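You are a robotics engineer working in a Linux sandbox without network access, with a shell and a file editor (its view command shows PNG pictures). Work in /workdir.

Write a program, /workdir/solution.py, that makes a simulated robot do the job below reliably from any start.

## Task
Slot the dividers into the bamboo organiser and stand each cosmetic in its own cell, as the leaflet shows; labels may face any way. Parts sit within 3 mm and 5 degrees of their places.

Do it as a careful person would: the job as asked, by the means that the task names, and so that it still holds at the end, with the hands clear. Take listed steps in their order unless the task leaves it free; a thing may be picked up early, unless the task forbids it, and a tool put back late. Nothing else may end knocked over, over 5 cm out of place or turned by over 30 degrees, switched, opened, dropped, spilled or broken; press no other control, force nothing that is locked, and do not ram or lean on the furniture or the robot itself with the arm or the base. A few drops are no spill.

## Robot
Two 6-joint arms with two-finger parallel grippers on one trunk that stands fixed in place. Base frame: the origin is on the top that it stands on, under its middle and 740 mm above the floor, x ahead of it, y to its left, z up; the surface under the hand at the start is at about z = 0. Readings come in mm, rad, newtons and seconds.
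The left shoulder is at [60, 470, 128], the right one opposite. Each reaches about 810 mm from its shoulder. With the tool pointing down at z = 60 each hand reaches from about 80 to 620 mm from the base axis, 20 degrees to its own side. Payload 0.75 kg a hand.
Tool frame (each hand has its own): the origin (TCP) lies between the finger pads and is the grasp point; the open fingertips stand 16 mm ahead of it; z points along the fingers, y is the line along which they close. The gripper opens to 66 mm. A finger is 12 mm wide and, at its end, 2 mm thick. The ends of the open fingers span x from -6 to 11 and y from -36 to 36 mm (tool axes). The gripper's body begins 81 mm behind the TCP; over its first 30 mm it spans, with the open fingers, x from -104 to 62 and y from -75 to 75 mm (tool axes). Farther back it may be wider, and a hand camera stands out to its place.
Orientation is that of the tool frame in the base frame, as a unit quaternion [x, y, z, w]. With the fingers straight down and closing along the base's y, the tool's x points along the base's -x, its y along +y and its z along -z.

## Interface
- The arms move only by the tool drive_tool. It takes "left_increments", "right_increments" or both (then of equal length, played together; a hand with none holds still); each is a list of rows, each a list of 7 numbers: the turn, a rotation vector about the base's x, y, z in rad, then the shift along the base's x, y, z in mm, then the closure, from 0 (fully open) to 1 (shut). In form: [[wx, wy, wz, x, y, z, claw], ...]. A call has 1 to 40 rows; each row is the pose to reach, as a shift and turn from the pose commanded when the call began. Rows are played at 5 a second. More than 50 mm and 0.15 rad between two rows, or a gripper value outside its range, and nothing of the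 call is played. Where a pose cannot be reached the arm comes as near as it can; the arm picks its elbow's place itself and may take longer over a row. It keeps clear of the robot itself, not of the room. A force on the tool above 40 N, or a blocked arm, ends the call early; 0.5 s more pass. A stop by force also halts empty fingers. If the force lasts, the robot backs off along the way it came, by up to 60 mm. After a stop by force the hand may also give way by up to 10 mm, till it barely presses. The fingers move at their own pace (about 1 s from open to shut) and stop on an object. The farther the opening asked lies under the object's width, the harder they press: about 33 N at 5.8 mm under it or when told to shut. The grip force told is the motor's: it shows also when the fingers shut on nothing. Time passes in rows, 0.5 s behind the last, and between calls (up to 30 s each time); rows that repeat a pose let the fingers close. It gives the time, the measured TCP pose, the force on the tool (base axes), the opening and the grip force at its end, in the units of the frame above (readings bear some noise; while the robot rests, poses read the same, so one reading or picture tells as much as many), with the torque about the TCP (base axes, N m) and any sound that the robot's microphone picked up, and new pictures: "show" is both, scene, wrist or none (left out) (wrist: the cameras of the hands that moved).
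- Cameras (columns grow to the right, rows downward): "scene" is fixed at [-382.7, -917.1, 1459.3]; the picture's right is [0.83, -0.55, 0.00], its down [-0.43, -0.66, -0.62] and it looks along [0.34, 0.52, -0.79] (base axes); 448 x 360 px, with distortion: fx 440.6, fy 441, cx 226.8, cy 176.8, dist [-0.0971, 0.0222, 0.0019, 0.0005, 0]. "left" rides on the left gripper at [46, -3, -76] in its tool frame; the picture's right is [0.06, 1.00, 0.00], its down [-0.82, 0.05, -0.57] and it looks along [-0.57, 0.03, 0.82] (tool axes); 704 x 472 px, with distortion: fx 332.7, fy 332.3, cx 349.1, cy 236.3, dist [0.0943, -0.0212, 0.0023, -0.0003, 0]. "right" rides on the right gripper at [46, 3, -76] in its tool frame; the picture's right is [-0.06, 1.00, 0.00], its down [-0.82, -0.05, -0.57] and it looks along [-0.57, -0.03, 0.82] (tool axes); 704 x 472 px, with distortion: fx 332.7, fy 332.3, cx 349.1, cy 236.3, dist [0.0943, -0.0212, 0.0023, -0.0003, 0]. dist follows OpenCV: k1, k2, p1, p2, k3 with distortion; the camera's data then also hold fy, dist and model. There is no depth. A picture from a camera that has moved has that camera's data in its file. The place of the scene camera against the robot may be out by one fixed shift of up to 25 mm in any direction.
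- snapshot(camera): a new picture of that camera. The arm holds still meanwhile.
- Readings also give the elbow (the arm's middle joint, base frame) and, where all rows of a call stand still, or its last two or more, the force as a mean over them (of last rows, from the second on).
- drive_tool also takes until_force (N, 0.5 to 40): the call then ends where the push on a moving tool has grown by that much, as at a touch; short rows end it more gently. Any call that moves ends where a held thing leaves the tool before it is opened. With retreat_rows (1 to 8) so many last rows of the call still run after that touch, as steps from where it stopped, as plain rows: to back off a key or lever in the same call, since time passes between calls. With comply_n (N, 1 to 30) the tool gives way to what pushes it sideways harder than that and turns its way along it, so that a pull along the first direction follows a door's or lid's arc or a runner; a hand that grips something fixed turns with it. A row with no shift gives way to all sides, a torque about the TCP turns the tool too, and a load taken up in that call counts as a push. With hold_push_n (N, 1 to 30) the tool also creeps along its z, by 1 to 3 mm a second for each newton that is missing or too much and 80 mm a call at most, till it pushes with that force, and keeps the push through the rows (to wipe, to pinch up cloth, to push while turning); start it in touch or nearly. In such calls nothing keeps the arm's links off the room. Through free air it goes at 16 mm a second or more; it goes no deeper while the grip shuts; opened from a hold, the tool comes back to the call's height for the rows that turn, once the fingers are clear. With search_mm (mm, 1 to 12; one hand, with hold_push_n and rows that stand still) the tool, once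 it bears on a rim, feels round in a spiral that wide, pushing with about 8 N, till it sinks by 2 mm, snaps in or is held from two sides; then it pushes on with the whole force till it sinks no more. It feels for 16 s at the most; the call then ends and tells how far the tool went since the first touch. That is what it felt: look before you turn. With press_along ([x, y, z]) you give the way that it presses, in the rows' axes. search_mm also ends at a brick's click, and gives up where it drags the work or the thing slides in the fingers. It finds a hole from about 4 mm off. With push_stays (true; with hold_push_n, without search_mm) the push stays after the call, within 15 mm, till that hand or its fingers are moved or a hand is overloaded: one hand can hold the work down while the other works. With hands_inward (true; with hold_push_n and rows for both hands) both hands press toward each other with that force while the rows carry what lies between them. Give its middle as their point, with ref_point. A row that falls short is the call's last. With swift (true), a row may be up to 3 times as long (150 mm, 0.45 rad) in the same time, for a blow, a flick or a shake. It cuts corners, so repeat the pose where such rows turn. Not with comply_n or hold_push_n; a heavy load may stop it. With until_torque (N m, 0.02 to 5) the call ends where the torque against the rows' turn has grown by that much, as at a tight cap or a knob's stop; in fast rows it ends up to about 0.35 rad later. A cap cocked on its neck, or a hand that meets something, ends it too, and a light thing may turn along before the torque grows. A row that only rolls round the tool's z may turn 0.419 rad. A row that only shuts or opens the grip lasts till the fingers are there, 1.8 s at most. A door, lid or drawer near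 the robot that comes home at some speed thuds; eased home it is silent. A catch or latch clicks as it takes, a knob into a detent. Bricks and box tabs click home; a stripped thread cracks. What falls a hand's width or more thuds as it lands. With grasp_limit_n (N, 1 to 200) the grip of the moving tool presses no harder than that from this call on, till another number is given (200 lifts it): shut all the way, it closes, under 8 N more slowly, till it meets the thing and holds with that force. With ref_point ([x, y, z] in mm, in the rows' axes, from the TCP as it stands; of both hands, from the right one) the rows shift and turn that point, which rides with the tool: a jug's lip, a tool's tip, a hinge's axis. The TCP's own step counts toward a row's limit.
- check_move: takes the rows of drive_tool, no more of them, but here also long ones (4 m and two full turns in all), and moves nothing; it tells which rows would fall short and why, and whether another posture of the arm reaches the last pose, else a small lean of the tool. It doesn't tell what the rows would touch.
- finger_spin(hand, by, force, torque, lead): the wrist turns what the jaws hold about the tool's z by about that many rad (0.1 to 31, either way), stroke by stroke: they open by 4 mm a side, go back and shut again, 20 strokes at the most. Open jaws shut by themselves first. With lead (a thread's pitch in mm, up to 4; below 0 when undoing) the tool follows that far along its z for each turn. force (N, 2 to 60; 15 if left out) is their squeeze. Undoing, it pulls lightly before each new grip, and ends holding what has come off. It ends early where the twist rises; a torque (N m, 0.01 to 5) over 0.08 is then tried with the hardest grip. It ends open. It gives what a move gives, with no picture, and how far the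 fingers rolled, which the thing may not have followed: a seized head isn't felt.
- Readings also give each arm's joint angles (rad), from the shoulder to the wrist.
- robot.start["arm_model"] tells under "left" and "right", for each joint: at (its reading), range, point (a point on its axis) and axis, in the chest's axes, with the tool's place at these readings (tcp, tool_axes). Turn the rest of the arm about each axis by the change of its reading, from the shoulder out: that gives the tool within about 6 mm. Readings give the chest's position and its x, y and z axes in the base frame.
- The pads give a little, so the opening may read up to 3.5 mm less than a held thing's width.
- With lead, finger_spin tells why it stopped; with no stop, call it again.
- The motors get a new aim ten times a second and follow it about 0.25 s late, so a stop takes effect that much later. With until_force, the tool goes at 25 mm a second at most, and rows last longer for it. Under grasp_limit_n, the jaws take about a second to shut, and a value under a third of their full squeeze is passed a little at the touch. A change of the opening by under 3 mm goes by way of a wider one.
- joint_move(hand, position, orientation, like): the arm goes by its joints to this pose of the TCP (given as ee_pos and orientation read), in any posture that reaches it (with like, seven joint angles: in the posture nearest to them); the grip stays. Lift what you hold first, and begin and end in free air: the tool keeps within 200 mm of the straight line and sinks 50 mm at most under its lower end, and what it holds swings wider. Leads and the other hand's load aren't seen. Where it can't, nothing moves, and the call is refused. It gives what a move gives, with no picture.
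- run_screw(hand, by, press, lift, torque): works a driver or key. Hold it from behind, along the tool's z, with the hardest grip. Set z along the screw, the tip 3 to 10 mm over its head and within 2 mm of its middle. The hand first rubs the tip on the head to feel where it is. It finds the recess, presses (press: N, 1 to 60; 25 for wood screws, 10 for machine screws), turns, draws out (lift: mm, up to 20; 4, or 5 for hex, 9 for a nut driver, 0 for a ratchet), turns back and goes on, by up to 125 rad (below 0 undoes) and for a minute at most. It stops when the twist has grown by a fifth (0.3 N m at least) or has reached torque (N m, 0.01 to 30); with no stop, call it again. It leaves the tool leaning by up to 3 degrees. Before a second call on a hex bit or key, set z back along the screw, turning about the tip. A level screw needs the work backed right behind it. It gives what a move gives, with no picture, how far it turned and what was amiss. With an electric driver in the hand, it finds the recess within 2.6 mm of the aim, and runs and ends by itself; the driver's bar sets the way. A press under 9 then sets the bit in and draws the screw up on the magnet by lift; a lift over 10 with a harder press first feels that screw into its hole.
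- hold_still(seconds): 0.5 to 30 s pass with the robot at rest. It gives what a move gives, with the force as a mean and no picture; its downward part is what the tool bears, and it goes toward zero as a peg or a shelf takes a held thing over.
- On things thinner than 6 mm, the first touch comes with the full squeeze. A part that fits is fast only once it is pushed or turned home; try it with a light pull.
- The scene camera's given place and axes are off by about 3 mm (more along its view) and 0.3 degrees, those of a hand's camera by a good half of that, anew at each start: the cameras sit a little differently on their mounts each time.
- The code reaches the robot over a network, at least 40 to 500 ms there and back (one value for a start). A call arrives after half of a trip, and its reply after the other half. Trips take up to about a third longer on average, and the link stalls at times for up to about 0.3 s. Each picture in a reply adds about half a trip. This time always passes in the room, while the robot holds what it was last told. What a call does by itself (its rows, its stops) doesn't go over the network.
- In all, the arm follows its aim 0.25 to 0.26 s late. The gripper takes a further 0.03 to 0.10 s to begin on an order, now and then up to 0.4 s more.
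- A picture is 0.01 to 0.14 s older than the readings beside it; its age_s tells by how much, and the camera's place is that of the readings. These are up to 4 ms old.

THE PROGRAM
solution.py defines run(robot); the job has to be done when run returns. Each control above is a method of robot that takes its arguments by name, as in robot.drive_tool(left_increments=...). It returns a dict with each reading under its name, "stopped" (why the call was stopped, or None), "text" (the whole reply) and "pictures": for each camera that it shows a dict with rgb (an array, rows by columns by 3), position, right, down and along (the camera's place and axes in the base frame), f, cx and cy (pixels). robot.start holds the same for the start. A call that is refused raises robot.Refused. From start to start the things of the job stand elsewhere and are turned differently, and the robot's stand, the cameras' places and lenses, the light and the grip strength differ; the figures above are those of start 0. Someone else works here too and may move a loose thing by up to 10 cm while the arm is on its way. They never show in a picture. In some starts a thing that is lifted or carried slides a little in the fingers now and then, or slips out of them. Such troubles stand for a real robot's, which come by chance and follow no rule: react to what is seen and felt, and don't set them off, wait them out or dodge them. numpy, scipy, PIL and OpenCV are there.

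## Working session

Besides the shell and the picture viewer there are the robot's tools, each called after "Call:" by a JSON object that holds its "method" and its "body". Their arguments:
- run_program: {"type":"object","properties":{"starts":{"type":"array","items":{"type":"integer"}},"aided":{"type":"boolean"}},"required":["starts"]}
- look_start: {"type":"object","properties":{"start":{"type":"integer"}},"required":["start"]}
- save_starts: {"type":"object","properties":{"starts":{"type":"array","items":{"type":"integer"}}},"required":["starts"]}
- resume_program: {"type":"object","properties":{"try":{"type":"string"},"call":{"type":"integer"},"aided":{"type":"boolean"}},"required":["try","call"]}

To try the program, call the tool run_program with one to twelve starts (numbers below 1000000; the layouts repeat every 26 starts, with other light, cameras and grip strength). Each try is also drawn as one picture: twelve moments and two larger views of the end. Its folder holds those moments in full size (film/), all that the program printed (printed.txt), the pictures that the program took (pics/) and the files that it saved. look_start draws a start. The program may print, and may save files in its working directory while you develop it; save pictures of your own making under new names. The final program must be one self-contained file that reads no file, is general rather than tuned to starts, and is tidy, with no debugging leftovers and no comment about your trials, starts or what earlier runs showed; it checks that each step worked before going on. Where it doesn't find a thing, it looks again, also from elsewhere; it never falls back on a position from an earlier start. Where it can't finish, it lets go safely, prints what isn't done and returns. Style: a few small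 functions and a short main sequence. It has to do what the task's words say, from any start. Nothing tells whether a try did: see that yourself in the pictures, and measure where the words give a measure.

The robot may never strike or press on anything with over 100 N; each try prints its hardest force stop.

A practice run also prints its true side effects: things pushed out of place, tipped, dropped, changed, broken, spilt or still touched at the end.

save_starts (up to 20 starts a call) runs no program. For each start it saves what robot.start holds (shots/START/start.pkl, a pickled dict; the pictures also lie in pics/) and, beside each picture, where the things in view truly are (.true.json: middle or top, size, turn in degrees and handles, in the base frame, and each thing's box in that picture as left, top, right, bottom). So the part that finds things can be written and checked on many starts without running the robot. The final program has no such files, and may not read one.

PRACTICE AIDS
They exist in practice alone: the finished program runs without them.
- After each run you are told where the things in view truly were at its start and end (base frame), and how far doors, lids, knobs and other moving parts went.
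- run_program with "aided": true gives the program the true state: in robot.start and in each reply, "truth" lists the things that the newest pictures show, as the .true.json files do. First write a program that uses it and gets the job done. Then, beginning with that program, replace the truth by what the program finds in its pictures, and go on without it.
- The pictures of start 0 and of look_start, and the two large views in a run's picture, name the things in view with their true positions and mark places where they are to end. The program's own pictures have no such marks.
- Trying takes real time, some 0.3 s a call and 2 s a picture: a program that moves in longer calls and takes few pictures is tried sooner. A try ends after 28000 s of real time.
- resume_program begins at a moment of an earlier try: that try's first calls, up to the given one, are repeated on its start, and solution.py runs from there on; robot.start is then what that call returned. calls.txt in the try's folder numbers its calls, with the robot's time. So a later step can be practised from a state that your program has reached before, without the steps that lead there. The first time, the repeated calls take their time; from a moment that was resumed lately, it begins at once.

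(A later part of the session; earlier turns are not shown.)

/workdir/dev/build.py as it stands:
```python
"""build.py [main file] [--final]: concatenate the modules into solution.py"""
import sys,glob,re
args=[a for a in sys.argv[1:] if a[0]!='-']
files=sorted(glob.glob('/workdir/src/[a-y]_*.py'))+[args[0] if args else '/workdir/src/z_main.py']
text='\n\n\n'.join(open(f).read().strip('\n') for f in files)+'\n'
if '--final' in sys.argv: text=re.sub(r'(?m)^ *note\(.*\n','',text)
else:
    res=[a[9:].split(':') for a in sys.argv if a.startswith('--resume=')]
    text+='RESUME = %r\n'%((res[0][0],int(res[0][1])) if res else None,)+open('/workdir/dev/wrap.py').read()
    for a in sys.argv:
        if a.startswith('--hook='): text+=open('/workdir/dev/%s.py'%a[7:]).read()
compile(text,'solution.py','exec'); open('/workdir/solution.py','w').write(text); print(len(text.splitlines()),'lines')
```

```bash
cd /workdir; cat src/g_scene.py src/z_main.py
```

```text
# ---------------------------------------------------------------- the scene

SURE, LIKELY = 0.85, 0.72
# Where in the organiser the leaflet wants the long dividers, the short ones and the cosmetics.
SEATS = ([flat(x, 0, deg(90), FLOOR) for x in (PITCH / 2, -PITCH / 2)] + [flat(0, y, 0, FLOOR) for y in (-PITCH, 0, PITCH)]
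         + [shift(PITCH * (1 - k // 4), PITCH * (1.5 - k % 4), FLOOR) for k in range(len(COSMETICS))])


class Scene:
    """What is known of the table: the fixtures, and where each loose thing is."""

    def __init__(self, arms, views):
        self.arms, (self.tray, self.board) = arms, calibrate(arms, views)
        sheet = [edge((-60, y, 0), (-60, y, 300), (0, -y / 210, 0), 10) for y in (-210, 210)] + [edge((-60, -210, 0), (-60, 210, 0), (0, 0, 1), 10)]
        lip = np.vstack([rectangle(121, 90, 6, step=6), rectangle(114, 83, 6, -1, step=6)])
        leaflet = Block("leaflet", self.board @ shift(172, 0, 5.7) @ turn("y", deg(30)) @ shift(60), (120, 420, 300), np.vstack(sheet))
        rim = Block("tub", self.board @ shift(74, -519, 84), (242, 180, 6), lip[(np.abs(lip[:, 0, :2]) < (96, 65)).any(1)])
        for thing in leaflet, rim:
            refit(thing, views, [], (0, 0, 0.02, 4, 4, 0), (7, 5, 3, 2))
        self.backdrops = [leaflet, rim] + [Block("tub", rim.pose @ shift(z=-84), size) for size in ((228, 166, 90), (200, 140, 135))]
        self.floors = [Block("table", shift(z=-100), (4000, 4000, 100)), Block("board", self.board, (289, 730, FELT)),
                       Block("organiser", self.tray, (144, 188, FLOOR))]
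        self.fixtures = self.backdrops + self.floors + [
            Block("organiser", self.tray @ shift(x, y), (144 if y else 8, 188 if x else 8, RIM)) for x, y in ((68, 0), (-68, 0), (0, 90), (0, -90))] + [
            Block("wall", self.board @ shift(y=680), (2000, 200, 1500)), Round("trunk", shift(), [(0, 700, 52, 52, None)])] + [
            Round("shoulder", shift(60, y), [(0, 12, 105, 105, None), (12, 180, 68, 68, None)]) for y in (-470, 470)]
        self.loose, self.mishaps = [], []
        self.things = self.find_dividers([self.study(view) for view in views]) + [Cosmetic(name) for name in COSMETICS]

    def goal(self, thing):
        return self.tray @ SEATS[self.things.index(thing)]

    def missing(self):
        return [thing for thing in self.things if thing not in self.others()]

    def others(self, *things):
        return [other for other in self.fixtures + self.loose if other not in things]

    def partner(self, arm):
        return self.arms[arm is self.arms[0]]

    def study(self, view):
        view.tints = tints(view, self.board)
        view.likeness = likeness(view, self.floors[1], self.backdrops)
        return view

    def look(self, arm):
        return self.study(arm.look())

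    def ground(self, points):
        """The height of whatever a thing would stand on there."""
        return np.max([(np.abs(carry(inv(floor.pose), points)[..., :2]) < floor.half[:2]).all(-1) * (floor.pose[2, 3] + floor.height)
                       for floor in self.floors], 0)

    def track(self, views, search=True):
        """Follow the organiser, which slides when it is nudged, with all that it holds. Returns its displacement.

        It is searched for afresh only in pictures that can show the whole of its rim.
        """
        def fit(pose, hiding):
            rim = Block("rim", flat(*pose[:2, 3], np.arctan2(pose[1, 0], pose[0, 0])), (0, 0, 2 * RIM), TRAY_OUTLINE)
            return refit(rim, views, hiding, (0, 0, 0.01, 1.5, 1.5, 0.7), (8, 6, 4, 3, 2)).mean(), rim.pose

        share, pose = fit(self.tray, self.others())
        for view in views:
            if search and share < 0.65 and view.covers(self.tray[:3, 3]) and (locked := lock_on(view)) is not None:
                share, pose = max((share, pose), fit(view.camera @ locked, []), key=lambda one: one[0] - 0.1 * (one[1] is not pose))
        moved = shift(z=-pose[2, 3]) @ pose @ inv(self.tray) if share > 0.45 else np.eye(4)
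        for thing in self.others():
            if thing.name == "organiser" or self.contains(thing.pose):
                thing.pose = moved @ thing.pose
        self.tray = moved @ self.tray
        return moved

    def contains(self, pose):
        """Whether a thing with this pose stands in the organiser."""
        return all(np.abs((inv(self.tray) @ pose)[:3, 3] - (0, 0, FLOOR)) < (64, 86, 7))

    def confirm(self, thing, views):
        """How surely the pictures show a thing at or close by where it is thought to be, and its pose there."""
        trial, sway, plain, found = copy(thing), 0.03 * (leaning(thing.pose) > 0.01), isinstance(thing, Divider), []
        spread, frame = ((0, 0.02, 0, 0, 0.7, 2), thing.pose) if plain and self.contains(thing.pose) else ((sway, sway, 0.03, 2.5, 2.5, 30 * sway), None)
        for offset in rings(*(() if plain else (11, 22)), count=8):
            trial.pose = shift(*offset) @ thing.pose
            share = refit(trial, views, self.others(thing), spread, (8, 6, 4, 3, 2), frame, quiet=True).mean()
            found.append((share + (0.2 if plain else colour_match(trial, trial.pose[None], views)[0]) - 0.1 * offset.any(), trial.pose))
            if found[-1][0] > 1.05:
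                break
        sureness, pose = max(found, key=lambda one: one[0])
        note("confirm", thing.name, sureness, found[0][0], step_between(thing.pose, pose) * SHOW)
        return sureness, pose

    def follow(self, thing, views, enough):
        """Move a thing to where the pictures show it close by. Returns whether they do."""
        sureness, pose = self.confirm(thing, views)
        if sureness > enough:
            thing.pose = pose
        return sureness > enough

    def grounded(self, thing, poses):
        """The poses of a cosmetic let down to the ground, and made upright where they nearly are."""
        middle = shift(z=thing.height / 2)
        upright = shift(*(poses @ middle)[:, :3, 3].T) @ inv(middle)
        poses = np.where(leaning(poses)[:, None, None] < deg(12), upright, poses)
        rings = carry(poses, np.r_[0, thing.profile[0, 1:]][:, None] * [0, 0, 1])
        return shift(z=(self.ground(rings) + thing.profile[1] * np.sin(leaning(poses))[:, None] - rings[..., 2]).max(1)) @ poses

    def best_pose(self, thing, poses, views):
        """The pose that best matches a cosmetic's colours, after some rounds of shaking the best of the given ones."""
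        chance, middle, others = np.random.default_rng(0), shift(z=thing.height / 2), self.others(thing)
        for size in 0.7 ** np.arange(6):
            poses = self.grounded(thing, poses)
            room = clearance(others, carry(poses, np.linspace(10, thing.height - 10, 5)[:, None] * [0, 0, 1])).min(1)
            scores = colour_match(thing, poses, views) - 0.02 * np.maximum(7 - room, 0)
            best = poses[scores.argmax()]
            sway = 0.2 * (leaning(best) > 0.01)
            shakes = chance.normal(size=(80, 6)) * [sway, sway, 0, 5, 5, 5] * size * (np.arange(80) > 0)[:, None]
            poses = best @ middle @ twist(shakes) @ inv(middle)
        return scores.max(), best

    def pin_down(self, thing, views):
        """Fit a cosmetic to its edges, trying it turned and either end up unless it stands. Returns how sure the fit is."""
        starts, spread, found = thing.pose[None], (0, 0, 0, 3, 3, 0), []
        if leaning(thing.pose) > 0.01:
            ends = np.array([np.eye(4), shift(z=thing.height) @ turn("x", np.pi)])
            hub = shift(*(thing.pose @ shift(z=np.mean(thing.badge)))[:3, 3])
            turned = hub @ turn("z", np.arange(-2, 3) / 4) @ inv(hub) @ thing.pose
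            starts, spread = (turned[:, None, None] @ ends[:, None] @ shift(z=[-4.0, 0, 4])).reshape(-1, 4, 4), (0.1, 0.1, 0.1, 3, 3, 1.5)
        scores = colour_match(thing, starts, views)
        for thing.pose in starts[scores > scores.max() - 0.2]:
            share = refit(thing, views, self.others(thing), spread, (6, 4, 3, 2)).mean()
            found.append((share + 0.5 * colour_match(thing, thing.pose[None], views)[0], ring_match(thing, views), thing.pose))
        sureness, _, thing.pose = max(found, key=lambda one: one[0] + 2 * one[1])
        note("pin", thing.name, len(found), sureness, wrong_shade(thing, views))
        return sureness - 4 * wrong_shade(thing, views)

    def find_cosmetic(self, thing, spots, votes, views):
        """Look for a cosmetic, standing, lying or leaning, at the spots that have its colour. Returns how sure it is."""
        levels = np.flatnonzero(spots[0, 0, :, 2] < thing.height)
        standing = votes[:, :, levels, colour_at(thing, spots[0, 0, levels, 2] - FELT / 2)].sum(-1)
        low, high = thing.badge
        attitudes = turn("z", deg(np.arange(0, 360, 20.0)))[:, None] @ turn("y", deg([25, 45, 65, 90]))
        seats = (attitudes[:, :, None] @ shift(z=-np.linspace(low + 6, high - 6, 4))).reshape(-1, 4, 4)
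        found = []
        for upright, fallen in zip(peaks(spots[:, :, 0], standing, 8), peaks(spots[:, :, :6], votes[:, :, :6, colour_at(thing, low + 1)], 8)):
            for spot, poses in (upright, shift(*upright)[None]), (fallen, shift(*fallen) @ seats):
                near = [view for view in views if view.covers(spot)]
                thing.pose = self.best_pose(thing, poses, near)[1]
                found.append((self.pin_down(thing, near), thing.pose))
                if found[-1][0] > SURE:
                    break
            sureness, thing.pose = max(found, key=lambda one: one[0])
            if sureness > SURE:
                break
        votes[thing.distance(spots) < 4] = 0
        return sureness

    def find_missing(self, views):
        """Search the table for whatever is missing, the plain-coloured cosmetics last."""
        for thing in self.missing():
            if isinstance(thing, Divider) and self.find_fallen_divider(thing, views) > 0.55:
                self.loose.append(thing)
        cosmetics = [thing for thing in self.missing() if isinstance(thing, Cosmetic)]
        if cosmetics:
            spots = np.moveaxis(np.mgrid[20:680:6.0, -540:480:6, 12:100:8], 0, -1)
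            votes = colour_votes(views, spots) * (clearance(self.others(), spots) > 3)[..., None]
            for thing in sorted(cosmetics, key=lambda one: one.sections[1][4] in ("gold", "brown") or one.sections[0][4] == "white"):
                if self.find_cosmetic(thing, spots, votes, views) > LIKELY:
                    self.loose.append(thing)
        note("missing", [thing.name for thing in self.missing()])

    def find_fallen_divider(self, thing, views):
        """Search for a divider, lying in any way, around where it was last known. Returns how sure it is."""
        chance, middle, others = np.random.default_rng(0), shift(z=thing.half[2]), self.others(thing, *self.floors)
        x, y = chance.normal(thing.pose[:2, 3], 110, (30000, 2)).T
        z, yaw, roll = chance.uniform((0, 0, 0), (55, np.pi, np.pi), (30000, 3)).T
        poses = flat(x, y, yaw, z) @ turn("x", roll) @ inv(middle)
        for size in 0.7 ** np.arange(9):
            scores = wood_match(thing, poses, views)
            poses, scores = poses[np.argsort(-scores)[:1000]], np.sort(scores)[::-1][:1000]
            points = carry(poses, thing.shell)
            overlap = np.clip(5 - clearance(others, points), 0, 5).mean(1) + np.maximum(self.ground(points) - points[..., 2], 0).mean(1)
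            best = poses[np.argsort(0.15 * overlap - scores)[:30]]
            shakes = chance.normal(size=(30, 50, 6)) * [0.4, 0.15, 0.15, 20, 10, 10] * size * (np.arange(50) > 0)[:, None]
            poses = (best[:, None] @ middle @ twist(shakes) @ inv(middle)).reshape(-1, 4, 4)
        found = []
        for along, flip in product((-6, 0, 6), (0, np.pi)):
            hub = best[0] @ middle @ shift(along) @ turn("x", flip)
            thing.pose = hub @ inv(middle)
            found.append((refit(thing, views, self.others(thing), (0.1, 0.04, 0.04, 4, 3, 3), (7, 5, 3, 2, 2), hub).mean(), thing.pose))
        sureness, thing.pose = max(found, key=lambda one: one[0])
        note("fallen", thing.name, np.array([one[0] for one in found]), wood_match(thing, thing.pose[None], views), (thing.pose @ middle)[:3].T.ravel())
        return sureness

    def find_dividers(self, views):
        """The dividers that stand on the board, the long ones first."""
        across, along = np.arange(-150, 150.0), np.arange(-370, 370.0)
        grid = carry(self.board, np.stack(np.broadcast_arrays(across, along[:, None], FELT + 32), -1))
        wood, seen = 0, 0.5
        for view in views:
            pixels = view.project(grid)
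            warmth = np.clip((view.tints[..., 0] - view.tints[..., 1] - 0.1) / 0.3, 0, 1)
            wood, seen = wood + sample(warmth * view.free, pixels), seen + sample(view.free, pixels)
        wood, found = np.float32((wood / seen) ** 3 * (clearance(self.fixtures, grid) > 15)), []
        for kind, length in [("long", 171)] * 2 + [("short", 127)] * 3:
            score = 1.3 * cv2.blur(wood, (5, length)) - 0.3 * cv2.blur(wood, (5, length + 30))
            row, column = np.unravel_index(score.argmax(), score.shape)
            wood[:, max(column - 15, 0):column + 16] = 0
            found.append(Divider(kind, self.board @ flat(across[column], along[row], deg(90), FELT)))
        for thing in found:
            if refit(thing, views, found + self.fixtures, (0, 0, 0.02, 2, 5, 0), (6, 4, 3, 2, 2)).mean() < 0.35:
                raise Trouble(f"a {thing.name} is not to be seen")
        self.fixtures += [Block("stand", thing.pose @ shift(x), (14, 21, 12)) for thing in found for x in (-45, 45)]
        self.loose += found
        return found


def leaning(pose):
    return np.arccos(np.clip(pose[..., 2, 2], -1, 1))
# ---------------------------------------------------------------- the job

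# Places from which the left and the right camera look over the table: x, y, z, yaw and tilt.
USUAL = [[(130, 140, 260, -30, 10), (150, 90, 230, -105, 0), (120, 160, 230, -15, 0), (180, 150, 250, 55, 0),
          (470, 300, 220, -105, 0), (420, 280, 260, -165, 10), (430, 80, 280, 180, 25)],
         [(130, -170, 240, 30, 10), (140, -150, 220, 90, 5), (100, -210, 220, -30, 0), (440, -110, 280, -90, 15), (390, -70, 230, -45, 5),
          (150, -340, 270, 45, 10), (460, -410, 230, 75, 0), (430, -340, 280, 120, 10), (350, -400, 230, 150, 5)]]
ELSEWHERE = [[(300, 190, 240, 0, 0), (400, 140, 250, 110, 15), (260, 30, 230, 15, 0), (260, 80, 230, -70, 5), (300, 200, 250, -140, 5)],
             [(260, -300, 250, 0, 0), (200, -120, 250, -50, 0), (270, -100, 240, 60, 5), (390, -120, 250, 150, 15), (420, -250, 260, 165, 10),
              (300, -330, 250, 90, 0)]]


def survey(arms, places):
    """Pictures of the whole table. Both hands have to be up, and end parked."""
    views = []
    for arm, stops in (arms[1], []), *zip(arms, places):
        for stop in stops:
            arm.follow([arm.joints_for(stance(*stop))], 35, 0)
            views.append(arm.look())
        arm.follow([arm.joints_for(parking(arm))], 35, 0)
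    return views


def search(scene, views):
    """Find what is missing, if need be with more pictures from other places."""
    scene.find_missing(views)
    if scene.missing():
        scene.find_missing(views + [scene.study(view) for view in survey(scene.arms, ELSEWHERE)])


def explore(arms):
    """Look over the table for the first time."""
    views = survey(arms, USUAL)
    try:
        scene = Scene(arms, views)
    except Trouble:
        views += survey(arms, ELSEWHERE)
        scene = Scene(arms, views)
    search(scene, views)
    return scene


def take_stock(scene):
    """Withdraw the hands, look over the table again and find whatever is no longer where it was."""
    for arm in sorted(scene.arms, key=lambda one: -one.tool[2, 3]):
        withdraw(scene, arm)
    views = [scene.study(view) for view in survey(scene.arms, USUAL)]
    scene.track(views)
    scene.loose = [thing for thing in scene.loose if scene.follow(thing, views, 0.5 if scene.contains(thing.pose) else 0.8)]
    note("gone", [thing.name for thing in scene.missing()])
    search(scene, views)
    note("offsets", np.array([(inv(scene.goal(thing)) @ thing.pose)[:2, 3] for thing in scene.loose if scene.contains(thing.pose)]).ravel())


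def misplaced(scene, thing):
    """How far a thing's middle is from its place; a tilt counts by what it adds at the ends."""
    middle = shift(z=thing.height / 2)
    return norm((thing.pose @ middle - scene.goal(thing) @ middle)[:3, 3]) + 40 * leaning(thing.pose)


def unfinished(scene, within):
    return [thing for thing in scene.things if thing in scene.missing() or misplaced(scene, thing) > within]


def next_thing(scene):
    """The next thing in the leaflet's order; one that keeps failing lets others of its step go first. None if all are spent."""
    todo = unfinished(scene, 2.0)
    step = [thing for thing in todo if thing.name == todo[0].name or isinstance(todo[0], Cosmetic)]
    return min((thing for thing in step if thing in scene.loose and thing.tries < 12), key=lambda one: one.tries // 4, default=None)


def work(scene):
    """Put things in their places for as long as that goes well. A divider that is in becomes a fixture."""
    while thing := next_thing(scene):
        thing.tries += 1
        movable = [one for one in unfinished(scene, 2.0) if isinstance(one, Cosmetic) and one in scene.loose]
        carry_out(scene, *next_move(scene, thing, scene.goal(thing), movable))
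        if isinstance(thing, Divider) and misplaced(scene, thing) < 3:
            thing.pose = scene.goal(thing)
            scene.loose.remove(thing)
            scene.fixtures.append(thing)


def run(robot):
    try:
        scene = explore([Arm(robot, side) for side in ("left", "right")])
    except Trouble as trouble:
        return print("Nothing is done:", trouble)
    for _ in range(20):
        attempt(work, scene)
        looked = attempt(take_stock, scene) or attempt(take_stock, scene)
        if not (looked and unfinished(scene, 2.3) and next_thing(scene)):
            break
    left = ", ".join(thing.name for thing in unfinished(scene, 3.0))
    print(f"Not done: {left}." if left else "Done.")
    note("worst", max(misplaced(scene, thing) for thing in scene.things if thing.pose is not None))
```

```bash
cd /workdir; cat src/h_plan.py
```

```text
# ---------------------------------------------------------------- planning

BITE = shift(3, 0, 10)
LIFT, STAND_OFF, PLAY = 55.0, 50.0, 7.0
GOOD, FAIR = 26.0, 16.0
# The hand behind the fingers as balls (x, y, z, radius): its rail, its camera, its bracket and the wrist.
BODY = np.array([(x, y, -87, 21) for x in (-20, 10) for y in np.linspace(-62, 62, 9)] + [(32, 0, -90, 18), (51, 0, -81, 19)]
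                + [(x, y, -117, 32) for x in (-55, -75, -95) for y in (-6, 6)] + [(0, 0, z, 42) for z in (-120, -150, -180, -210)])
HULL = np.vstack([BODY, [(0, y, z, 28) for y in (-35, 35) for z in (-45, -8)]])


def hand_balls(gap):
    z = np.array([16.7, 11, 5, -2, -10, -20, -30, -42, -55, -68])
    near, far, inner, outer = (np.interp(z, (-68, -55, -40, -20, 0, 16.7), sizes) for sizes in (
        (-30, -27, -22, -14.6, -7.3, -1.2), (28, 26, 22, 15.3, 12, 9.1), (8, 6.5, 5, 3.2, 1.5, 0), (45, 29, 27, 19, 10, 2)))
    return np.vstack([np.c_[x, side * (gap / 2 + y), z, np.clip(-z / 20, 0, 4)]
                      for x in (near, (near + far) / 2, far) for y in (inner, outer) for side in (-1, 1)] + [BODY])


def arm_balls(arm, q, balls):
    """Centres and radii of the balls that ride on the tool, and of those that stand for the forearm."""
    elbow, wrist, tool = arm.links(q)
    forearm = np.linspace(elbow[..., :3, 3], wrist[..., :3, 3], 6, axis=-2)
    return np.concatenate([carry(tool, balls[:, :3]), forearm], -2), np.r_[balls[:, 3], 75, 50, 45, 45, 45, 45]


def room(arm, q, balls, things):
    """How far the arm, and the balls that ride on its tool, keep from the things."""
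    centres, radii = arm_balls(arm, q, balls)
    return (clearance(things, centres) - radii).min(-1)


def leeway(arm, q):
    """How far a hand keeps from its arm's base, as the robot reckons it: by the readings and with the fingers open."""
    base = Round("shoulder", shift(*arm.shoulder[:2, 3]), [(0, 85, 111, 111, None), (85, 170, 60, 60, None)])
    return base.distance(carry(arm.as_read(q), hand_balls(OPENING)[:, :3])).min(-1)


class Limb:
    """An arm as an obstacle for the other one."""

    def __init__(self, arm, q):
        self.centres, self.radii = arm_balls(arm, q, HULL)

    def distance(self, points):
        return (norm(points[..., None, :] - self.centres, axis=-1) - self.radii).min(-1)


def lift_off(scene, thing):
    """The shift that lifts a thing clear: straight up, unless something overhangs it."""
    ways = np.c_[rings(18, count=8), np.full(9, LIFT)]
    points = carry(thing.pose, thing.shell) + ways[:, None, None] * np.array([0.4, 0.7, 1])[:, None, None]
    free = np.minimum(clearance(scene.others(thing, *scene.floors), points).min((1, 2)), 8)
    return shift(*ways[np.argmax(free + 5 * (np.arange(9) == 0)) if isinstance(thing, Cosmetic) else 0])


def rate(scene, arm, thing, pose, grips, gap, lift, ignore=()):
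    """For each grip on a thing at this pose: the best spin about the thing's axis, and its score (below 0: no way)."""
    tools = (pose @ thing.spins @ grips[:, None]).reshape(-1, 4, 4)
    stations = [tools, tools @ shift(z=-STAND_OFF), lift @ tools, tools @ shift(z=-STAND_OFF / 2), shift(*lift[:3, 3] / 2) @ tools]
    q = arm.joints_for(np.array(stations))
    itself = copy(thing)
    itself.pose = pose
    near = [other for other in scene.others(thing, *scene.floors, *ignore) if other.distance(pose[None, :3, 3])[0] < 330 or other.name == "wall"]
    reach, slant = slack(q).min(0), np.degrees(leaning(tools @ DOWN))
    free = np.where((reach > 0.03) & (slant < 62), np.minimum(leeway(arm, q[:3]).min(0) - 4, 14), -1)
    for number, angles in enumerate(q):
        left = free > 0
        touchable = scene.floors + [itself] * (number in (0, 3))
        clear = room(arm, angles[left], hand_balls(gap), touchable) > 1.5
        free[left] = np.minimum(free[left], np.where(clear, room(arm, angles[left], hand_balls(gap), near) - 2, -1))
    score = 10 + 6 * np.sqrt(np.abs(free)) + 40 * np.minimum(reach, 0.25) - slant / 6 - slant ** 2 / 600
    for mishap in scene.mishaps:
        score *= np.where(norm((tools - mishap) * (70, 70, 70, 1), axis=(1, 2)) < 60, 0.7, 1)
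    score = np.where(free > 0, score, -1).reshape(len(grips), -1)
    return thing.spins[score.argmax(1)], score.max(1)


# One hand's part in moving a thing; before is the move of the other hand from which it takes the thing over.
Move = namedtuple("Move", "score arm width spin grip goal lift before", defaults=[None] * 3)


def grips_at(place, tilts):
    return place @ turn("y", deg(tilts)) @ DOWN @ inv(BITE)


def both(one, two):
    """The score of two steps that both have to work."""
    return np.where(np.minimum(one, two) > 0, 0.6 * np.minimum(one, two) + 0.2 * (one + two), -1)


def plan(scene, thing, goal, start=None, ignore=()):
    """The best way to take a thing to the goal; None if there is none."""
    moves = []
    start, lift = (thing.pose, lift_off(scene, thing)) if start is None else (start, shift(z=LIFT))
    for arm, (place, width, dislike) in product(scene.arms, thing.holds):
        grips = grips_at(place, np.arange(-130, 131, 10))
        spins, taking = rate(scene, arm, thing, start, grips, width + 2 * PLAY, lift, ignore)
        grips, spins, taking = grips[taking > 0], spins[taking > 0], taking[taking > 0]
        if len(grips):
            turns, leaving = rate(scene, arm, thing, goal, grips, width + PLAY + 2, shift(z=LIFT), ignore)
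            moves += [Move(score - dislike, arm, width, spin, grip, goal @ end, lift)
                      for score, grip, spin, end in zip(both(taking, leaving), grips, spins, turns) if score > 0]
    if not moves and isinstance(thing, Divider):
        moves = relays(scene, thing, goal, ignore)
    return max(moves, key=lambda move: move.score, default=None)


def meetings(arms, grips):
    """For each grip of the left hand with each of the right: how well both can hold a thing in mid-air, and its best pose."""
    x, yaw, roll = np.mgrid[260:341:80, 0:360:30, -90:91:15].reshape(3, -1)
    poses, ease = flat(x, 0, deg(yaw), 200) @ turn("x", deg(roll)), []
    for arm in arms:
        tools = poses @ grips[:, None]
        own_side = -arm.sign * (tools @ shift(z=-HAND))[..., 1, 3]
        ease.append(np.min([120 * slack(arm.joints_for(tools)), own_side / 3, 75 - np.degrees(leaning(tools @ DOWN))], 0))
    centres, radii, ease = carry(grips, HULL[:, :3]), HULL[:, 3], both(ease[0][:, None] - 5, ease[1] - 5)
    apart = np.array([(norm(one[:, None] - centres[:, None], axis=-1) - radii[:, None] - radii).min((1, 2)) for one in centres])
    return both(ease.max(-1), np.minimum(2 * apart - 10, 40)), poses[ease.argmax(-1)]


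def relays(scene, thing, goal, ignore):
    """Moves that end with a divider at its goal after the hands have passed it between them once or twice."""
    holds = [((thing.spins[:, None] @ grips_at(place, np.arange(-45, 46, 15))).reshape(-1, 4, 4), width) for place, width, _ in thing.holds]
    grips, widths = np.concatenate([part for part, _ in holds]), [width for part, width in holds for _ in part]
    table, lift, ends = meetings(scene.arms, grips), shift(z=LIFT), []

    def rated(arm, pose, play):
        return zip(*map(np.concatenate, zip(*(rate(scene, arm, thing, pose, part, width + play, lift, ignore) for part, width in holds))))

    for arm in scene.arms:
        moves = [Move(score, arm, widths[k], spin, grips[k], lift=lift) for k, (spin, score) in enumerate(rated(arm, thing.pose, 2 * PLAY))]
        for _ in range(2):
            merit, places = (part if arm is scene.arms[0] else part.swapaxes(0, 1) for part in table)
            merit, arm = both(np.array([[move.score] for move in moves]), merit) - 4, scene.partner(arm)
            moves = [Move(merit[i, k], arm, widths[k], np.eye(4), grips[k], before=moves[i]._replace(goal=places[i, k]))
                     for k, i in enumerate(merit.argmax(0))]
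            ends += [move._replace(score=both(move.score, score), goal=goal @ spin) for move, (spin, score) in zip(moves, rated(arm, goal, PLAY + 2))]
    return [move for move in ends if move.score > 0]


def free_spots(scene, thing, goal):
    """Level places with room to stand a thing on its way to the goal, the best first."""
    spots = np.moveaxis(np.mgrid[110:560:10.0, -400:400:10, 30:31], 0, -1)[:, :, 0]
    ground = scene.ground(spots)
    level = np.all([scene.ground(spots + (x, y, 0)) == ground for x in (-22, 22) for y in (-22, 22)], 0) & (ground < FLOOR)
    merit = np.minimum(clearance(scene.others(thing, *scene.floors), spots), 85) - 999 * ~level
    for place in thing.pose, goal:
        arm = min(scene.arms, key=lambda one: norm(one.shoulder[:2, 3] - place[:2, 3]))
        distance = norm(spots[..., :2] - arm.shoulder[:2, 3], axis=-1)
        merit -= 0.4 * np.maximum(np.abs(distance - 380) - 110, 0) + 0.02 * norm(spots - place[:3, 3], axis=-1)
    return [shift(*spot[:2], scene.ground(spot[None])[0]) for spot in peaks(spots, merit, 8, 55)]


def stopovers(scene, thing, goal):
    """Poses to leave a thing in, each with the pose to take it to next and a handicap.

    A fallen thing that can only be gripped from straight above is first laid down somewhere more open.
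    """
    spots = free_spots(scene, thing, goal)
    yield from ((spot, goal, 0) for spot in spots)
    if leaning(thing.pose) > 0.01:
        for spot, yaw in product(spots[:5], deg(np.arange(0, 360, 45))):
            lying = scene.grounded(thing, (spot @ turn("z", yaw) @ turn("y", deg(90)) @ shift(z=-thing.height / 2))[None])[0]
            if np.ptp(scene.ground(carry(lying, 1.2 * thing.shell - (0, 0, 10)))) == 0:
                yield lying, spot, 5


def by_way_of_spot(scene, thing, goal, onward=True):
    """The best move to a place from which a thing can go on, and the score of the worse of the two legs."""
    best = None, -np.inf
    for stop, then, handicap in stopovers(scene, thing, goal):
        if best[1] > GOOD - handicap:
            break
        first = plan(scene, thing, stop)
        second = plan(scene, thing, then, stop) if first and onward else first
        if second and min(first.score, second.score) - handicap > best[1]:
            best = first, min(first.score, second.score) - handicap
    return best


def next_move(scene, thing, goal, movable):
    """What to move next, and how, to get a thing to its goal: directly, by way of a free spot, or after clearing the way."""
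    direct = plan(scene, thing, goal)
    if direct and direct.score > GOOD:
        return thing, direct
    first, score = by_way_of_spot(scene, thing, goal) if isinstance(thing, Cosmetic) else (None, -np.inf)
    if direct and direct.score > max(score - 5, FAIR):
        return thing, direct
    if score > FAIR:
        return thing, first
    sites = np.array([thing.pose[:3, 3], goal[:3, 3]]) + (0, 0, 40)
    for other in sorted((one for one in movable if one is not thing), key=lambda one: one.distance(sites).min())[:4]:
        freed = plan(scene, thing, goal, ignore=[other])
        if freed and freed.score > (direct.score + 3 if direct else 0) and (aside := by_way_of_spot(scene, other, other.pose, False)[0]):
            return other, aside
    if direct or first:
        return thing, direct or first
    raise Trouble(f"there is no way to move the {thing.name}")


def exits(arm, q):
    """Joint angles above the given ones from which to travel on, the best first."""
    tool = arm.tool_at(q)
    ways = np.array([(x, y, max(height - tool[2, 3], 0)) for height in (240, 200, 160, 0) for x, y in rings(50, 100, 160, count=12)])
    ways = ways[np.argsort(norm(ways[:, :2], axis=1) - 1.5 * ways[:, 2], kind="stable")]
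    angles = arm.joints_for(shift(*ways.T) @ tool)
    return angles[(slack(angles) > 0.02) & (np.abs(angles - q).max(1) < 1.5)]


def route(scene, arm, goal, balls, load=None):
    """Joint angles that lead up from where the arm is, across and down to the goal, clear of everything; None if there are none."""
    things = scene.others(load) + [Limb(scene.partner(arm), scene.partner(arm).q)]

    def clear(start, end, margin):
        count = int(max(norm((arm.tool_at(start) - arm.tool_at(end))[:3, 3]) / 10, np.abs(end - start).max() / 0.08)) + 2
        return room(arm, np.linspace(start, end, count), balls, things).min() > margin

    for wish in (22, 14, 8, 3):
        ends = [(q, min(wish, room(arm, q, balls, things) - 1.5)) for q in (arm.q, goal)]
        ups, downs = (list(islice((via for via in exits(arm, q) if clear(q, via, margin)), 4)) for q, margin in ends)
        for middle in [], [arm.joints_for(stance(300, -250 * arm.sign, 260, 0, 0))]:
            for up, down in product(ups, downs):
                way = [up, *middle, down]
                if all(clear(start, end, wish) for start, end in zip(way, way[1:])):
                    note("route", wish, len(middle), arm.tool_at(up)[:3, 3], arm.tool_at(down)[:3, 3])
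                    return [*way, goal]
    return None


def stance(x, y, z, yaw, tilt):
    return flat(x, y, deg(yaw), z) @ turn("y", deg(tilt)) @ DOWN


def vantage(scene, arm, thing, goal):
    """The pose from which an idle hand best sees the other one let a thing down on its goal."""
    worker, target = scene.partner(arm), scene.tray if scene.contains(goal) else goal
    limbs = [Limb(worker, q) for q in worker.joints_for(shift(z=[0, -LIFT]) @ worker.tool)]
    yaws = np.repeat(np.arange(-170, 181, 10), 2)
    stances = flat(*target[:2, 3], deg(50 * arm.sign + yaws)) @ np.array([stance(-250, 0, 180, 0, -16), stance(-205, 0, 180, 0, -12)] * 36)
    q, balls, points = arm.joints_for(stances), hand_balls(OPENING), carry(thing.pose, thing.shell)
    free = (slack(q) > 0.05) & (room(arm, q, balls, scene.others()) > 20) & (room(arm, q, balls, limbs) > 40)
    merits = [unhidden((tool @ arm.mount)[:3, 3], points, scene.others(thing)).mean() - abs(yaw) / 300 + 0.1 * arm.is_at(tool)
              for tool, yaw in zip(stances[free], yaws[free])]
    best = stances[free][np.argsort(merits)[::-1][:4]]
    return next((tool for tool in best if route(scene, arm, arm.joints_for(tool), balls)), arm.tool)
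```

```bash
cd /workdir; cat src/i_handle.py; cat dev/drop.py dev/wrap.py dev/lib.py
```

```text
# ---------------------------------------------------------------- handling

# How a thing may have turned, slid across and slid along in the fingers, the smallest slips first.
SLIPS = sorted((abs(angle) + abs(across) + along, (0.1 * angle, 3.0 * across, 4.0 * along))
               for angle, across, along in product(range(-3, 4), range(-1, 2), range(5)))


def travel(scene, arm, tool, gap=None, load=None):
    """Take the hand up, across and down to a pose; with a gap, the fingers go to it once they are up."""
    balls = hand_balls(gap or arm.gap)
    if load:
        balls = np.vstack([balls, np.c_[carry(inv(arm.tool) @ load.pose, load.shell), np.zeros(len(load.shell))]])
    way = route(scene, arm, arm.joints_for(tool), balls, load)
    if not way:
        raise Trouble(f"the {arm.side} arm has no free way")
    if gap and abs(gap - arm.gap) > 1:
        arm.follow([way.pop(0)], 30, 0)
        arm.closure = 1 - gap / OPENING
    arm.follow(way, 30, 0)


def parking(arm):
    return stance(390, -370 * arm.sign, 280, 0, 0)


def stand_by(scene, arm, rest):
    """Take an idle hand to a pose, unless it is there."""
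    if not arm.is_at(rest):
        travel(scene, arm, rest, OPENING)


class Transfer:
    """One hand taking one thing to the goal of a move, while the other hand watches.

    held is the thing's pose in the tool's frame.
    """

    def __init__(self, scene, thing, move):
        self.scene, self.thing, self.move, self.arm, self.helper = scene, thing, move, move.arm, scene.partner(move.arm)
        self.seat, self.held, self.origin, self.has_it = inv(scene.tray) @ move.goal, inv(move.grip), thing.pose, False

    @property
    def source(self):
        return self.thing.pose @ self.move.spin @ self.move.grip

    @property
    def goal(self):
        return self.scene.tray @ self.seat

    def tool_for(self, offset):
        """Where the tool has to be for the thing to have this offset from its goal, in the goal's axes."""
        return self.goal @ offset @ inv(self.held)

    def above(self, height):
        return shift(z=height) @ self.tool_for(np.eye(4))

    def height(self):
        return self.arm.tool[2, 3] - self.above(0)[2, 3]

    def holding(self):
        return self.arm.closure == 1 and max(self.move.width - 6, 1.5) < self.arm.gap < self.move.width + 3

    def make_way(self):
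        """Park the other hand if it is near the way that this one has to go."""
        arm, helper, ends = self.arm, self.helper, np.array([self.source, self.above(0)])
        low, high = arm.joints_for(ends), arm.joints_for(shift(z=LIFT + 40) @ ends)
        way = np.vstack([low, np.linspace(arm.q, high[0], 12), np.linspace(*high, 12)])
        if room(arm, way, hand_balls(OPENING), [Limb(helper, helper.q)]).min() < 60:
            stand_by(self.scene, helper, parking(helper))

    def approach(self):
        travel(self.scene, self.arm, self.source @ shift(z=-STAND_OFF), self.move.width + 2 * PLAY)

    def verify(self):
        """Look at the thing from close by. In doubt it is searched for, and what that finds is then believed."""
        thing = self.thing
        sureness, pose = self.scene.confirm(thing, [self.scene.look(self.arm)])
        moved = norm((pose - thing.pose)[:3, 3])
        if sureness > 0.7 and moved < 7:
            thing.pose = pose
        elif (sureness < 0.4 or moved > 3) and not thing.doubted:
            thing.doubted = True
            raise Trouble(f"the {thing.name} is not where it was")

    def grip(self):
        """Close on the thing. To pinch a divider by its edges, the fingertips go down to what it lies on."""
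        thing, move, arm = self.thing, self.move, self.arm
        arm.glide(self.source, 10)
        arm.settle(self.source, 1.3, BITE, 2.5)
        if isinstance(thing, Divider) and move.width == thing.height:
            arm.glide(self.source @ shift(z=6.5), 3, 0)
        thing.doubted = False
        arm.set_gap(0)
        note("gripped", thing.name, arm.gap, move.width, step_between(self.source, arm.tool) * SHOW, arm.force)
        if not self.holding():
            raise Trouble(f"the fingers missed the {thing.name}")
        self.held = stepped(self.held, step_between(self.held, inv(arm.tool) @ thing.pose @ move.spin) * [0, 1, 0, 1, 0, 1])
        self.has_it = True

    def pick_up(self):
        self.make_way()
        self.approach()
        self.verify()
        self.grip()
        self.arm.glide(self.move.lift @ self.arm.tool, 9, 0)

    def carry_to(self, tool):
        self.thing.pose = self.arm.tool @ self.held
        travel(self.scene, self.arm, tool, load=self.thing)
        self.thing.pose = self.arm.tool @ self.held

    def hand_to(self, taker):
        """Hold the thing out for the other hand, and let go once that has it."""
        self.carry_to(self.above(0))
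        taker.approach()
        self.inspect([self.scene.look(arm) for arm in self.scene.arms])
        taker.grip()
        self.let_go()
        stand_by(self.scene, self.arm, parking(self.arm))

    def look(self):
        """Pictures from both hands, matched on the organiser. A hand sees its own divider edge-on, which misleads."""
        side, own = self.scene.look(self.helper), self.scene.look(self.arm)
        self.scene.track([side])
        side.camera = self.scene.track([own], search=False) @ side.camera
        return [side] if isinstance(self.thing, Divider) else [side, own]

    def inspect(self, views=None):
        """See how the thing sits in the fingers, in which it may have slid or turned."""
        thing, found = self.thing, []
        thing.pose, views, bite = self.arm.tool @ self.held, views or self.look(), self.arm.tool @ BITE
        for slip, (angle, across, along) in SLIPS:
            thing.pose = bite @ shift(across, 0, along) @ turn("y", angle) @ inv(BITE) @ self.held
            shares = refit(thing, views, self.scene.others(thing), (0.005, 0.06, 0.005, 2, 0.3, 2), (9, 6, 4, 3, 2), bite, quiet=True)
            found.append((shares.mean() - 0.01 * slip, thing.pose, shares))
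            if max(one[0] for one in found) > 0.7 - 0.02 * slip:
                break
        share, pose, shares = max(found, key=lambda one: one[0])
        note("in hand", thing.name, shares, found[0][0], len(found), step_between(np.eye(4), inv(bite) @ pose @ inv(self.held) @ BITE) * SHOW, self.arm.gap)
        if share > 0.3:
            self.held = inv(self.arm.tool) @ pose
        thing.pose = self.arm.tool @ self.held
        self.report("watched")

    def report(self, word):
        note(word, step_between(self.goal, self.arm.tool @ self.held) * SHOW, self.arm.force)

    def stand_down(self):
        """Let a cosmetic down on its goal. Returns whether it got there."""
        stages = [(44, 1.5, 3), (27, 2.5, 5)] * self.scene.contains(self.goal) + [(2.2, 0.8, 1.6)]
        for height, within, depth in stages:
            self.arm.glide(self.above(height), 6)
            self.report("down")
            if self.height() > height + 7:
                return False
            self.arm.settle(self.above(height), within, self.held, depth)
        self.report("settled")
        return self.height() < 6

    def slot_in(self, count):
        """Dip one end of a divider into its groove, push it to the wall, level it and press it home. Returns whether it went."""
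        arm, thing = self.arm, self.thing
        along, height, dip = np.array([(-1.8, 43, 7.5), (-1.4, 36.5, 7.5), (1.8, 35, 7.5), (2.4, 28, 0), (2.4, 24, 0)]).T
        ways = [self.tool_for(shift(side * along, 0, height) @ turn("y", side * dip / thing.half[0])) for side in (-1, 1)]
        ways.sort(key=lambda tools: -slack(arm.joints_for(tools)).min())
        over, dipped, pushed, level, entered = ways[count // 2 % 2 if slack(arm.joints_for(ways[1])).min() > 0.03 else 0]
        arm.glide(over, 7)
        arm.settle(over, 0.7, self.held, 1.3)
        self.report("over")
        arm.glide(dipped, 3, 0)
        self.report("dipped")
        for tool in pushed, level:
            arm.glide(tool, 3, 0)
            self.report("glided")
            arm.settle(tool, 0.9, self.held, 6)
            self.report("pushed")
        arm.glide(entered, 3, 0)
        self.report("entered")
        self.inspect()
        if carry(thing.pose, thing.shell[[0, -3]])[:, 2].max() > RIM - 1.5:
            return False
        arm.glide(self.above(20), 3, 0)
        self.report("lower")
        arm.settle(self.above(20), 0.8, self.held, 4)
        self.report("trimmed")
        arm.glide(self.above(-5), 3, 0)
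        self.report("home")
        return self.height() < 3

    def let_go(self):
        self.has_it = False
        back_out(self.arm, self.move.width + PLAY + 2)

    def put_in_place(self):
        """Bring the thing to its goal, let go, draw back and see where it has stayed."""
        scene, thing = self.scene, self.thing
        self.carry_to(self.above(LIFT))
        stand_by(scene, self.helper, vantage(scene, self.helper, thing, self.goal))
        for count in range(8):
            if not self.holding():
                raise Trouble(f"the {thing.name} has slipped out")
            self.inspect()
            if self.slot_in(count) if isinstance(thing, Divider) else self.stand_down():
                break
            note("BLOCKED")
            self.arm.glide(shift(z=LIFT - self.height()) @ self.arm.tool, 7, 0)
        else:
            raise Trouble(f"the {thing.name} does not go in")
        thing.pose = self.goal
        self.let_go()
        seen = scene.follow(thing, self.look(), 0.5)
        note("PLACED", thing.name, seen, step_between(self.goal, thing.pose) * SHOW)
        if not seen:
            raise Trouble(f"the {thing.name} has not stayed where it was put")

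    def set_down(self, pose):
        """Leave the thing in some other pose than its goal."""
        spins, scores = rate(self.scene, self.arm, self.thing, pose, inv(self.held)[None], self.move.width + PLAY + 2, shift(z=LIFT))
        if scores[0] < 0:
            raise Trouble(f"the {self.thing.name} cannot be set down there")
        self.carry_to(shift(z=LIFT) @ pose @ spins[0] @ inv(self.held))
        self.arm.glide(shift(z=1) @ pose @ spins[0] @ inv(self.held), 6)
        self.thing.pose = pose
        self.let_go()

    def give_up(self):
        """After trouble, set the thing down safely; if it has fallen it counts as missing."""
        scene, thing = self.scene, self.thing
        if self.holding():
            scene.mishaps.append(self.above(0))
            for pose in [self.origin] * (self.move.before is None) + free_spots(scene, thing, self.origin):
                if self.has_it and self.holding():
                    attempt(self.set_down, pose)
        if self.has_it:
            thing.pose = self.arm.tool @ self.held
            scene.loose.remove(thing)


def carry_out(scene, thing, move):
    """Make a move, after those that lead up to it."""
    legs = [Transfer(scene, thing, move)]
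    while legs[0].move.before:
        legs.insert(0, Transfer(scene, thing, legs[0].move.before))
    note("MOVE", thing.name, [(leg.arm.side, int(leg.move.width)) for leg in legs], float(move.score), thing.pose[:3, 3], move.goal[:3, 3], np.degrees(leaning(np.array([thing.pose, legs[0].source @ DOWN, move.goal @ move.grip @ DOWN]))))
    scene.mishaps.append(legs[0].source)
    try:
        legs[0].pick_up()
        scene.mishaps.pop()
        for giver, taker in zip(legs, legs[1:]):
            giver.hand_to(taker)
        legs[-1].put_in_place()
        scene.mishaps.clear()
    finally:
        for leg in legs:
            if leg.has_it:
                leg.give_up()


def back_out(arm, gap):
    arm.set_gap(gap)
    arm.glide(arm.tool @ shift(z=-STAND_OFF), 9, 0)


def withdraw(scene, arm):
    """Open a hand and park it, backing it out first if it is shut or hemmed in."""
    if arm.closure == 1 or not attempt(stand_by, scene, arm, parking(arm)):
        attempt(back_out, arm, arm.gap + PLAY + 2)
        stand_by(scene, arm, parking(arm))


# ---- practice only: drop one divider on its way
_carry_to, _work = Transfer.carry_to, work
_STATE = {}


def _dropping(self, tool):
    if not _STATE:
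        dice = np.random.default_rng(int(abs(_LOG.start["right_ee_pos"][0] * 10 + _LOG.start["left_ee_pos"][1] * 1000)))
        _STATE.update(k=int(dice.integers(1, 5)), frac=float(np.clip(dice.uniform(-0.1, 1.15), 0, 1)), n=0)
    _STATE["n"] += 1
    if _STATE["n"] != _STATE["k"]:
        return _carry_to(self, tool)
    arm = self.arm

    def cut(way, *rest):
        del arm.follow
        corners = np.vstack([arm.q, way]); t = _STATE["frac"] * (len(corners) - 1) * 0.999; i = int(t)
        arm.follow([*corners[1:i + 1], corners[i] + (t - i) * (corners[i + 1] - corners[i])], *rest)
        arm.set_gap(arm.gap + 14); arm.set_gap(0)
        note("DROPPED", _STATE, arm.tool[:3, 3]); print("dropped", _STATE, arm.tool[:3, 3].round())
        raise Trouble("dropped")
    arm.follow = cut
    _carry_to(self, tool)


Transfer.carry_to = _dropping
_next_thing = next_thing


def next_thing(scene):
    thing = _next_thing(scene)
    if sum(isinstance(one, Divider) for one in scene.fixtures) >= _STATE.get("k", 9):
        raise SystemError("recovered")
    return thing


# ---------------------------------------------------------------- development log
import pickle as _pickle, time as _time, traceback as _traceback
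_run = run


def _packed(reply):
    out = dict(reply)
    out["pictures"] = {k: {**p, "rgb": cv2.imencode(".png", p["rgb"])[1]} for k, p in (reply.get("pictures") or {}).items()}
    return out


def _unpacked(reply):
    return {**reply, "pictures": {k: {**p, "rgb": cv2.imdecode(p["rgb"], 1)} for k, p in reply["pictures"].items()}}


class _Logged:
    def __init__(self, robot):
        self._robot, self.start, self.Refused, self.calls, self.old = robot, robot.start, robot.Refused, [], []
        if RESUME:
            past = _pickle.load(open("/workdir/runs/%s/log.pkl" % RESUME[0], "rb"))
            self.start, self.old = _unpacked(past["start"]), past["calls"][:RESUME[1]]

    def __getattr__(self, name):
        def call(**args):
            if len(self.calls) < len(self.old):
                old = self.old[len(self.calls)]
                assert old[0] == name, ("replay differs", len(self.calls), old[0], name)
                self.calls.append(old)
                return _unpacked(old[2])
            reply = getattr(self._robot, name)(**args)
            self.calls.append((name, args, _packed(reply)))
            return reply
        return call


_NOTES = []


SHOW = np.array([57.3, 57.3, 57.3, 1, 1, 1])


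def note(*words, skip=False):
    if skip: return
    _NOTES.append("[%d] " % len(_LOG.calls) + " ".join(np.array2string(w, precision=2, suppress_small=True, max_line_width=250) if isinstance(w, np.ndarray) else "%.2f" % w if isinstance(w, float) else str(w) for w in words))


def run(robot):
    global _LOG
    _LOG = _Logged(robot)
    began = _time.process_time(), _time.time()
    try:
        _run(_LOG)
    except Exception:
        _NOTES.append(_traceback.format_exc())
        print(_traceback.format_exc()[-200:])
    finally:
        print("calls %d pics %d cpu %.0f real %.0f" % (len(_LOG.calls), sum(len(c[2]["pictures"]) for c in _LOG.calls), _time.process_time() - began[0], _time.time() - began[1]))
        _pickle.dump(dict(start=_packed(robot.start), calls=_LOG.calls), open("log.pkl", "wb"))
        open("notes.txt", "w").write("\n".join(_NOTES) + "\n")
import glob,sys,pickle,json,os
sys.path.insert(0,'/workdir/dev')
for _f in sorted(glob.glob('/workdir/src/[a-y]_*.py')): exec(compile(open(_f).read(),_f,'exec'))
np.set_printoptions(precision=2,suppress=True,linewidth=200)
class Fake:
    def __init__(s,start): s.start=start
def shot(n): return pickle.load(open(f'/workdir/shots/{n}/start.pkl','rb'))
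def unpack(r):
    r=dict(r); r['pictures']={k:{**p,'rgb':cv2.imdecode(p['rgb'],1)} for k,p in r['pictures'].items()}; return r
def log(run):
    return pickle.load(open(f'/workdir/runs/{run}/log.pkl','rb'))
SHOW=np.array([57.3,57.3,57.3,1,1,1])
def note(*w,skip=False):
    if os.environ.get('V') and not skip: print(*[np.round(x,2) if isinstance(x,(float,np.ndarray)) else x for x in w])
class End(Exception): pass
class Replay:
    class Refused(Exception): pass
    def __init__(s,run):
        d=log(run); s.start=unpack(d['start']); s.calls=d['calls']; s.n=0
    def __getattr__(s,name):
        def call(**k):
            if s.n>=len(s.calls): raise End
            nm,a,r=s.calls[s.n]; s.n+=1
            assert nm==name,(s.n,nm,name)
            return unpack(r)
        return call
RUNS=['008_start0','008_start17']+['009_start%d'%n for n in (1,2,4,6,10,11,14,15,19,20,21,23)]
def survey_views(run,allv=False):
    d=log(run); F=Fake(unpack(d['start'])); arms=[Arm(F,s) for s in('left','right')]; views=[]
    for nm,a,r in d['calls']:
        if nm=='snapshot':
            A=arms[a['camera']=='right']; F.snapshot=lambda camera,r=r:unpack(r); views.append(A.look())
        else:
            for A in arms: A.read(r)
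    if run.startswith('008') and not allv: views=views[:7]+views[13:22]
    return arms,views
def truth(n):
    out={}
    for m in (n%26,n%26+26):
      for f in glob.glob(f'/workdir/shots/{m}/pics/*.true.json'):
        if m!=n%26 and n<26: continue
        for t in json.load(open(f))['things']:
            if 'divider' in t['name']: out.setdefault('dividers',set()).add(tuple(t['centre']))
            else: out[t['name']]=t
    return out
def calibrated(run,allv=False):
    arms,views=survey_views(run,allv); tray,board,A=pickle.load(open('/workdir/dev/calib.pkl','rb'))[run]
    for a,e in zip(arms,A): a.error=e
    for v in views: v.align()
    return arms,views,tray,board
NAMES=['primer bottle','face mist','lip gloss','kabuki brush','red lipstick','pink lipstick','orange lipstick','blush stick','blue nail varnish','green nail varnish','yellow nail varnish']
def true_tray(n):
    d=min(truth(n)['dividers']); return flat(295+50*round((d[0]+92-295)/50),d[1]-245,0) if len(truth(n)['dividers'])<5 and (d[0]-203)%50==0 or len(truth(n)['dividers'])==5 else None
def rectified(v,O,U,W,ur,wr,S,grid=10,gam=.7):
    u=np.arange(ur[0],ur[1],1/S); w=np.arange(wr[1],wr[0],-1/S); P=np.array(O)+u[None,:,None]*np.array(U)+w[:,None,None]*np.array(W)
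    im=cv2.remap(np.uint8(255*(v.rgb[:,:,::-1]/255)**gam),v.project(P.reshape(-1,3)).reshape(len(w),len(u),2).astype(np.float32),None,cv2.INTER_CUBIC); ov=im.copy()
    if grid:
      for a in range(int(np.ceil(ur[0]/grid))*grid,ur[1],grid):
        x=int(round((a-ur[0])*S)); cv2.line(ov,(x,0),(x,im.shape[0]),(0,255,255))
      for a in range(int(np.ceil(wr[0]/grid))*grid,wr[1],grid):
        y=int(round((wr[1]-a)*S)); cv2.line(ov,(0,y),(im.shape[1],y),(0,255,255)); cv2.putText(im,str(a),(0,y+3),0,.33,(0,255,0))
    return cv2.addWeighted(im,.8,ov,.2,0)
def load(run):
    """arms, scene (no loose things), {call number: view}, {call number: reply}"""
    d=log(run); F=Fake(unpack(d['start'])); arms=[Arm(F,s) for s in('left','right')]; V={}
    for n,(nm,a,r) in enumerate(d['calls'],1):
        if nm=='snapshot':
            A=arms[a['camera']=='right']; F.snapshot=lambda camera,r=r:unpack(r); V[n]=A.look()
        else:
            for A in arms:
                if A.side+'_increments' in a: A.read(r)
    first=list(V.values())[:16]; f=f'/workdir/runs/{run}/calib.pkl'; g=globals(); real=g['calibrate']
    if not os.path.exists(f): pickle.dump((*real(arms,first),[a.error for a in arms]),open(f,'wb'))
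    tray,board,E=pickle.load(open(f,'rb'))
    for a,e in zip(arms,E): a.error=e
    for v in V.values(): v.align()
    g['calibrate']=lambda a,v:(tray,board); S=Scene(arms,first); g['calibrate']=real; S.first=first
    return arms,S,V,{n:c[2] for n,c in enumerate(d['calls'],1)}
def drawn(v,things,others=(),box=None,s=1):
    im=cv2.resize(np.uint8(255*(v.rgb[:,:,::-1]/255)**.7),None,fx=s,fy=s,interpolation=cv2.INTER_CUBIC)
    for t in things:
        m=t.outline((inv(v.camera)@t.pose)[None])[0][:,0]; m=m[in_sight(v,carry(v.camera,m),[t,*others])]
        for p in (v.pixels(m)+.5)*s-.5: cv2.circle(im,tuple(np.int32(np.round(p))),1,(0,255,0),-1)
    im=im[::-1,::-1]
    return im.copy() if box is None else im[int(box[1]*s):int(box[3]*s),int(box[0]*s):int(box[2]*s)].copy()
```

```bash
cd /workdir; python dev/build.py; cat dev/ends.py | head -40; ls runs | tail -12
```

```text
1608 lines
"""True end positions as reported: five dividers, eleven cosmetics."""
import numpy as np
ENDS={
'017_start5':"318 -30 274 -30 295 -74 296 -30 296 14 340 34 339 -7 339 -51 340 -96 295 35 295 -9 296 -51 295 -96 253 37 251 -10 251 -52",
'017_start17':"367 18 323 18 346 -26 346 18 346 62 390 85 389 41 390 -4 390 -46 346 87 345 40 345 -3 346 -47 301 85 301 42 302 -4",
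'017_start2':"366 18 323 18 345 -26 345 18 345 62 387 86 387 40 390 -3 388 -47 344 86 346 42 344 -3 345 -47 301 85 301 40 300 -3",
'017_start14':"365 72 321 73 343 29 343 72 344 116 387 139 386 95 387 51 389 8 342 139 340 95 342 50 343 7 298 139 297 95 300 51",
'017_start3':"366 70 322 70 344 25 343 70 344 114 388 135 388 90 388 49 387 4 345 135 344 93 343 49 341 3 300 137 298 92 299 48",
}
def true_offsets(run,yaw=None):
    a=np.array(ENDS[run].split(),float).reshape(-1,2); d,c=a[:5],a[5:]
    centre=d.mean(0)
    if yaw is None:
        nom=np.round((d-centre)/22)*22; e=d-centre-nom
        yaw=(nom[:,0]*e[:,1]-nom[:,1]*e[:,0]).sum()/(nom**2).sum()
    R=np.array([[np.cos(yaw),-np.sin(yaw)],[np.sin(yaw),np.cos(yaw)]])
    cells=np.array([(44*(1-k//4),44*(1.5-k%4)) for k in range(11)])
    return (c-centre)@R-cells,centre,yaw
018_start47
018_start49
019_start0
020_start27
021_start100
021_start101
021_start102
021_start103
021_start104
021_start105
021_start106
021_start107
```

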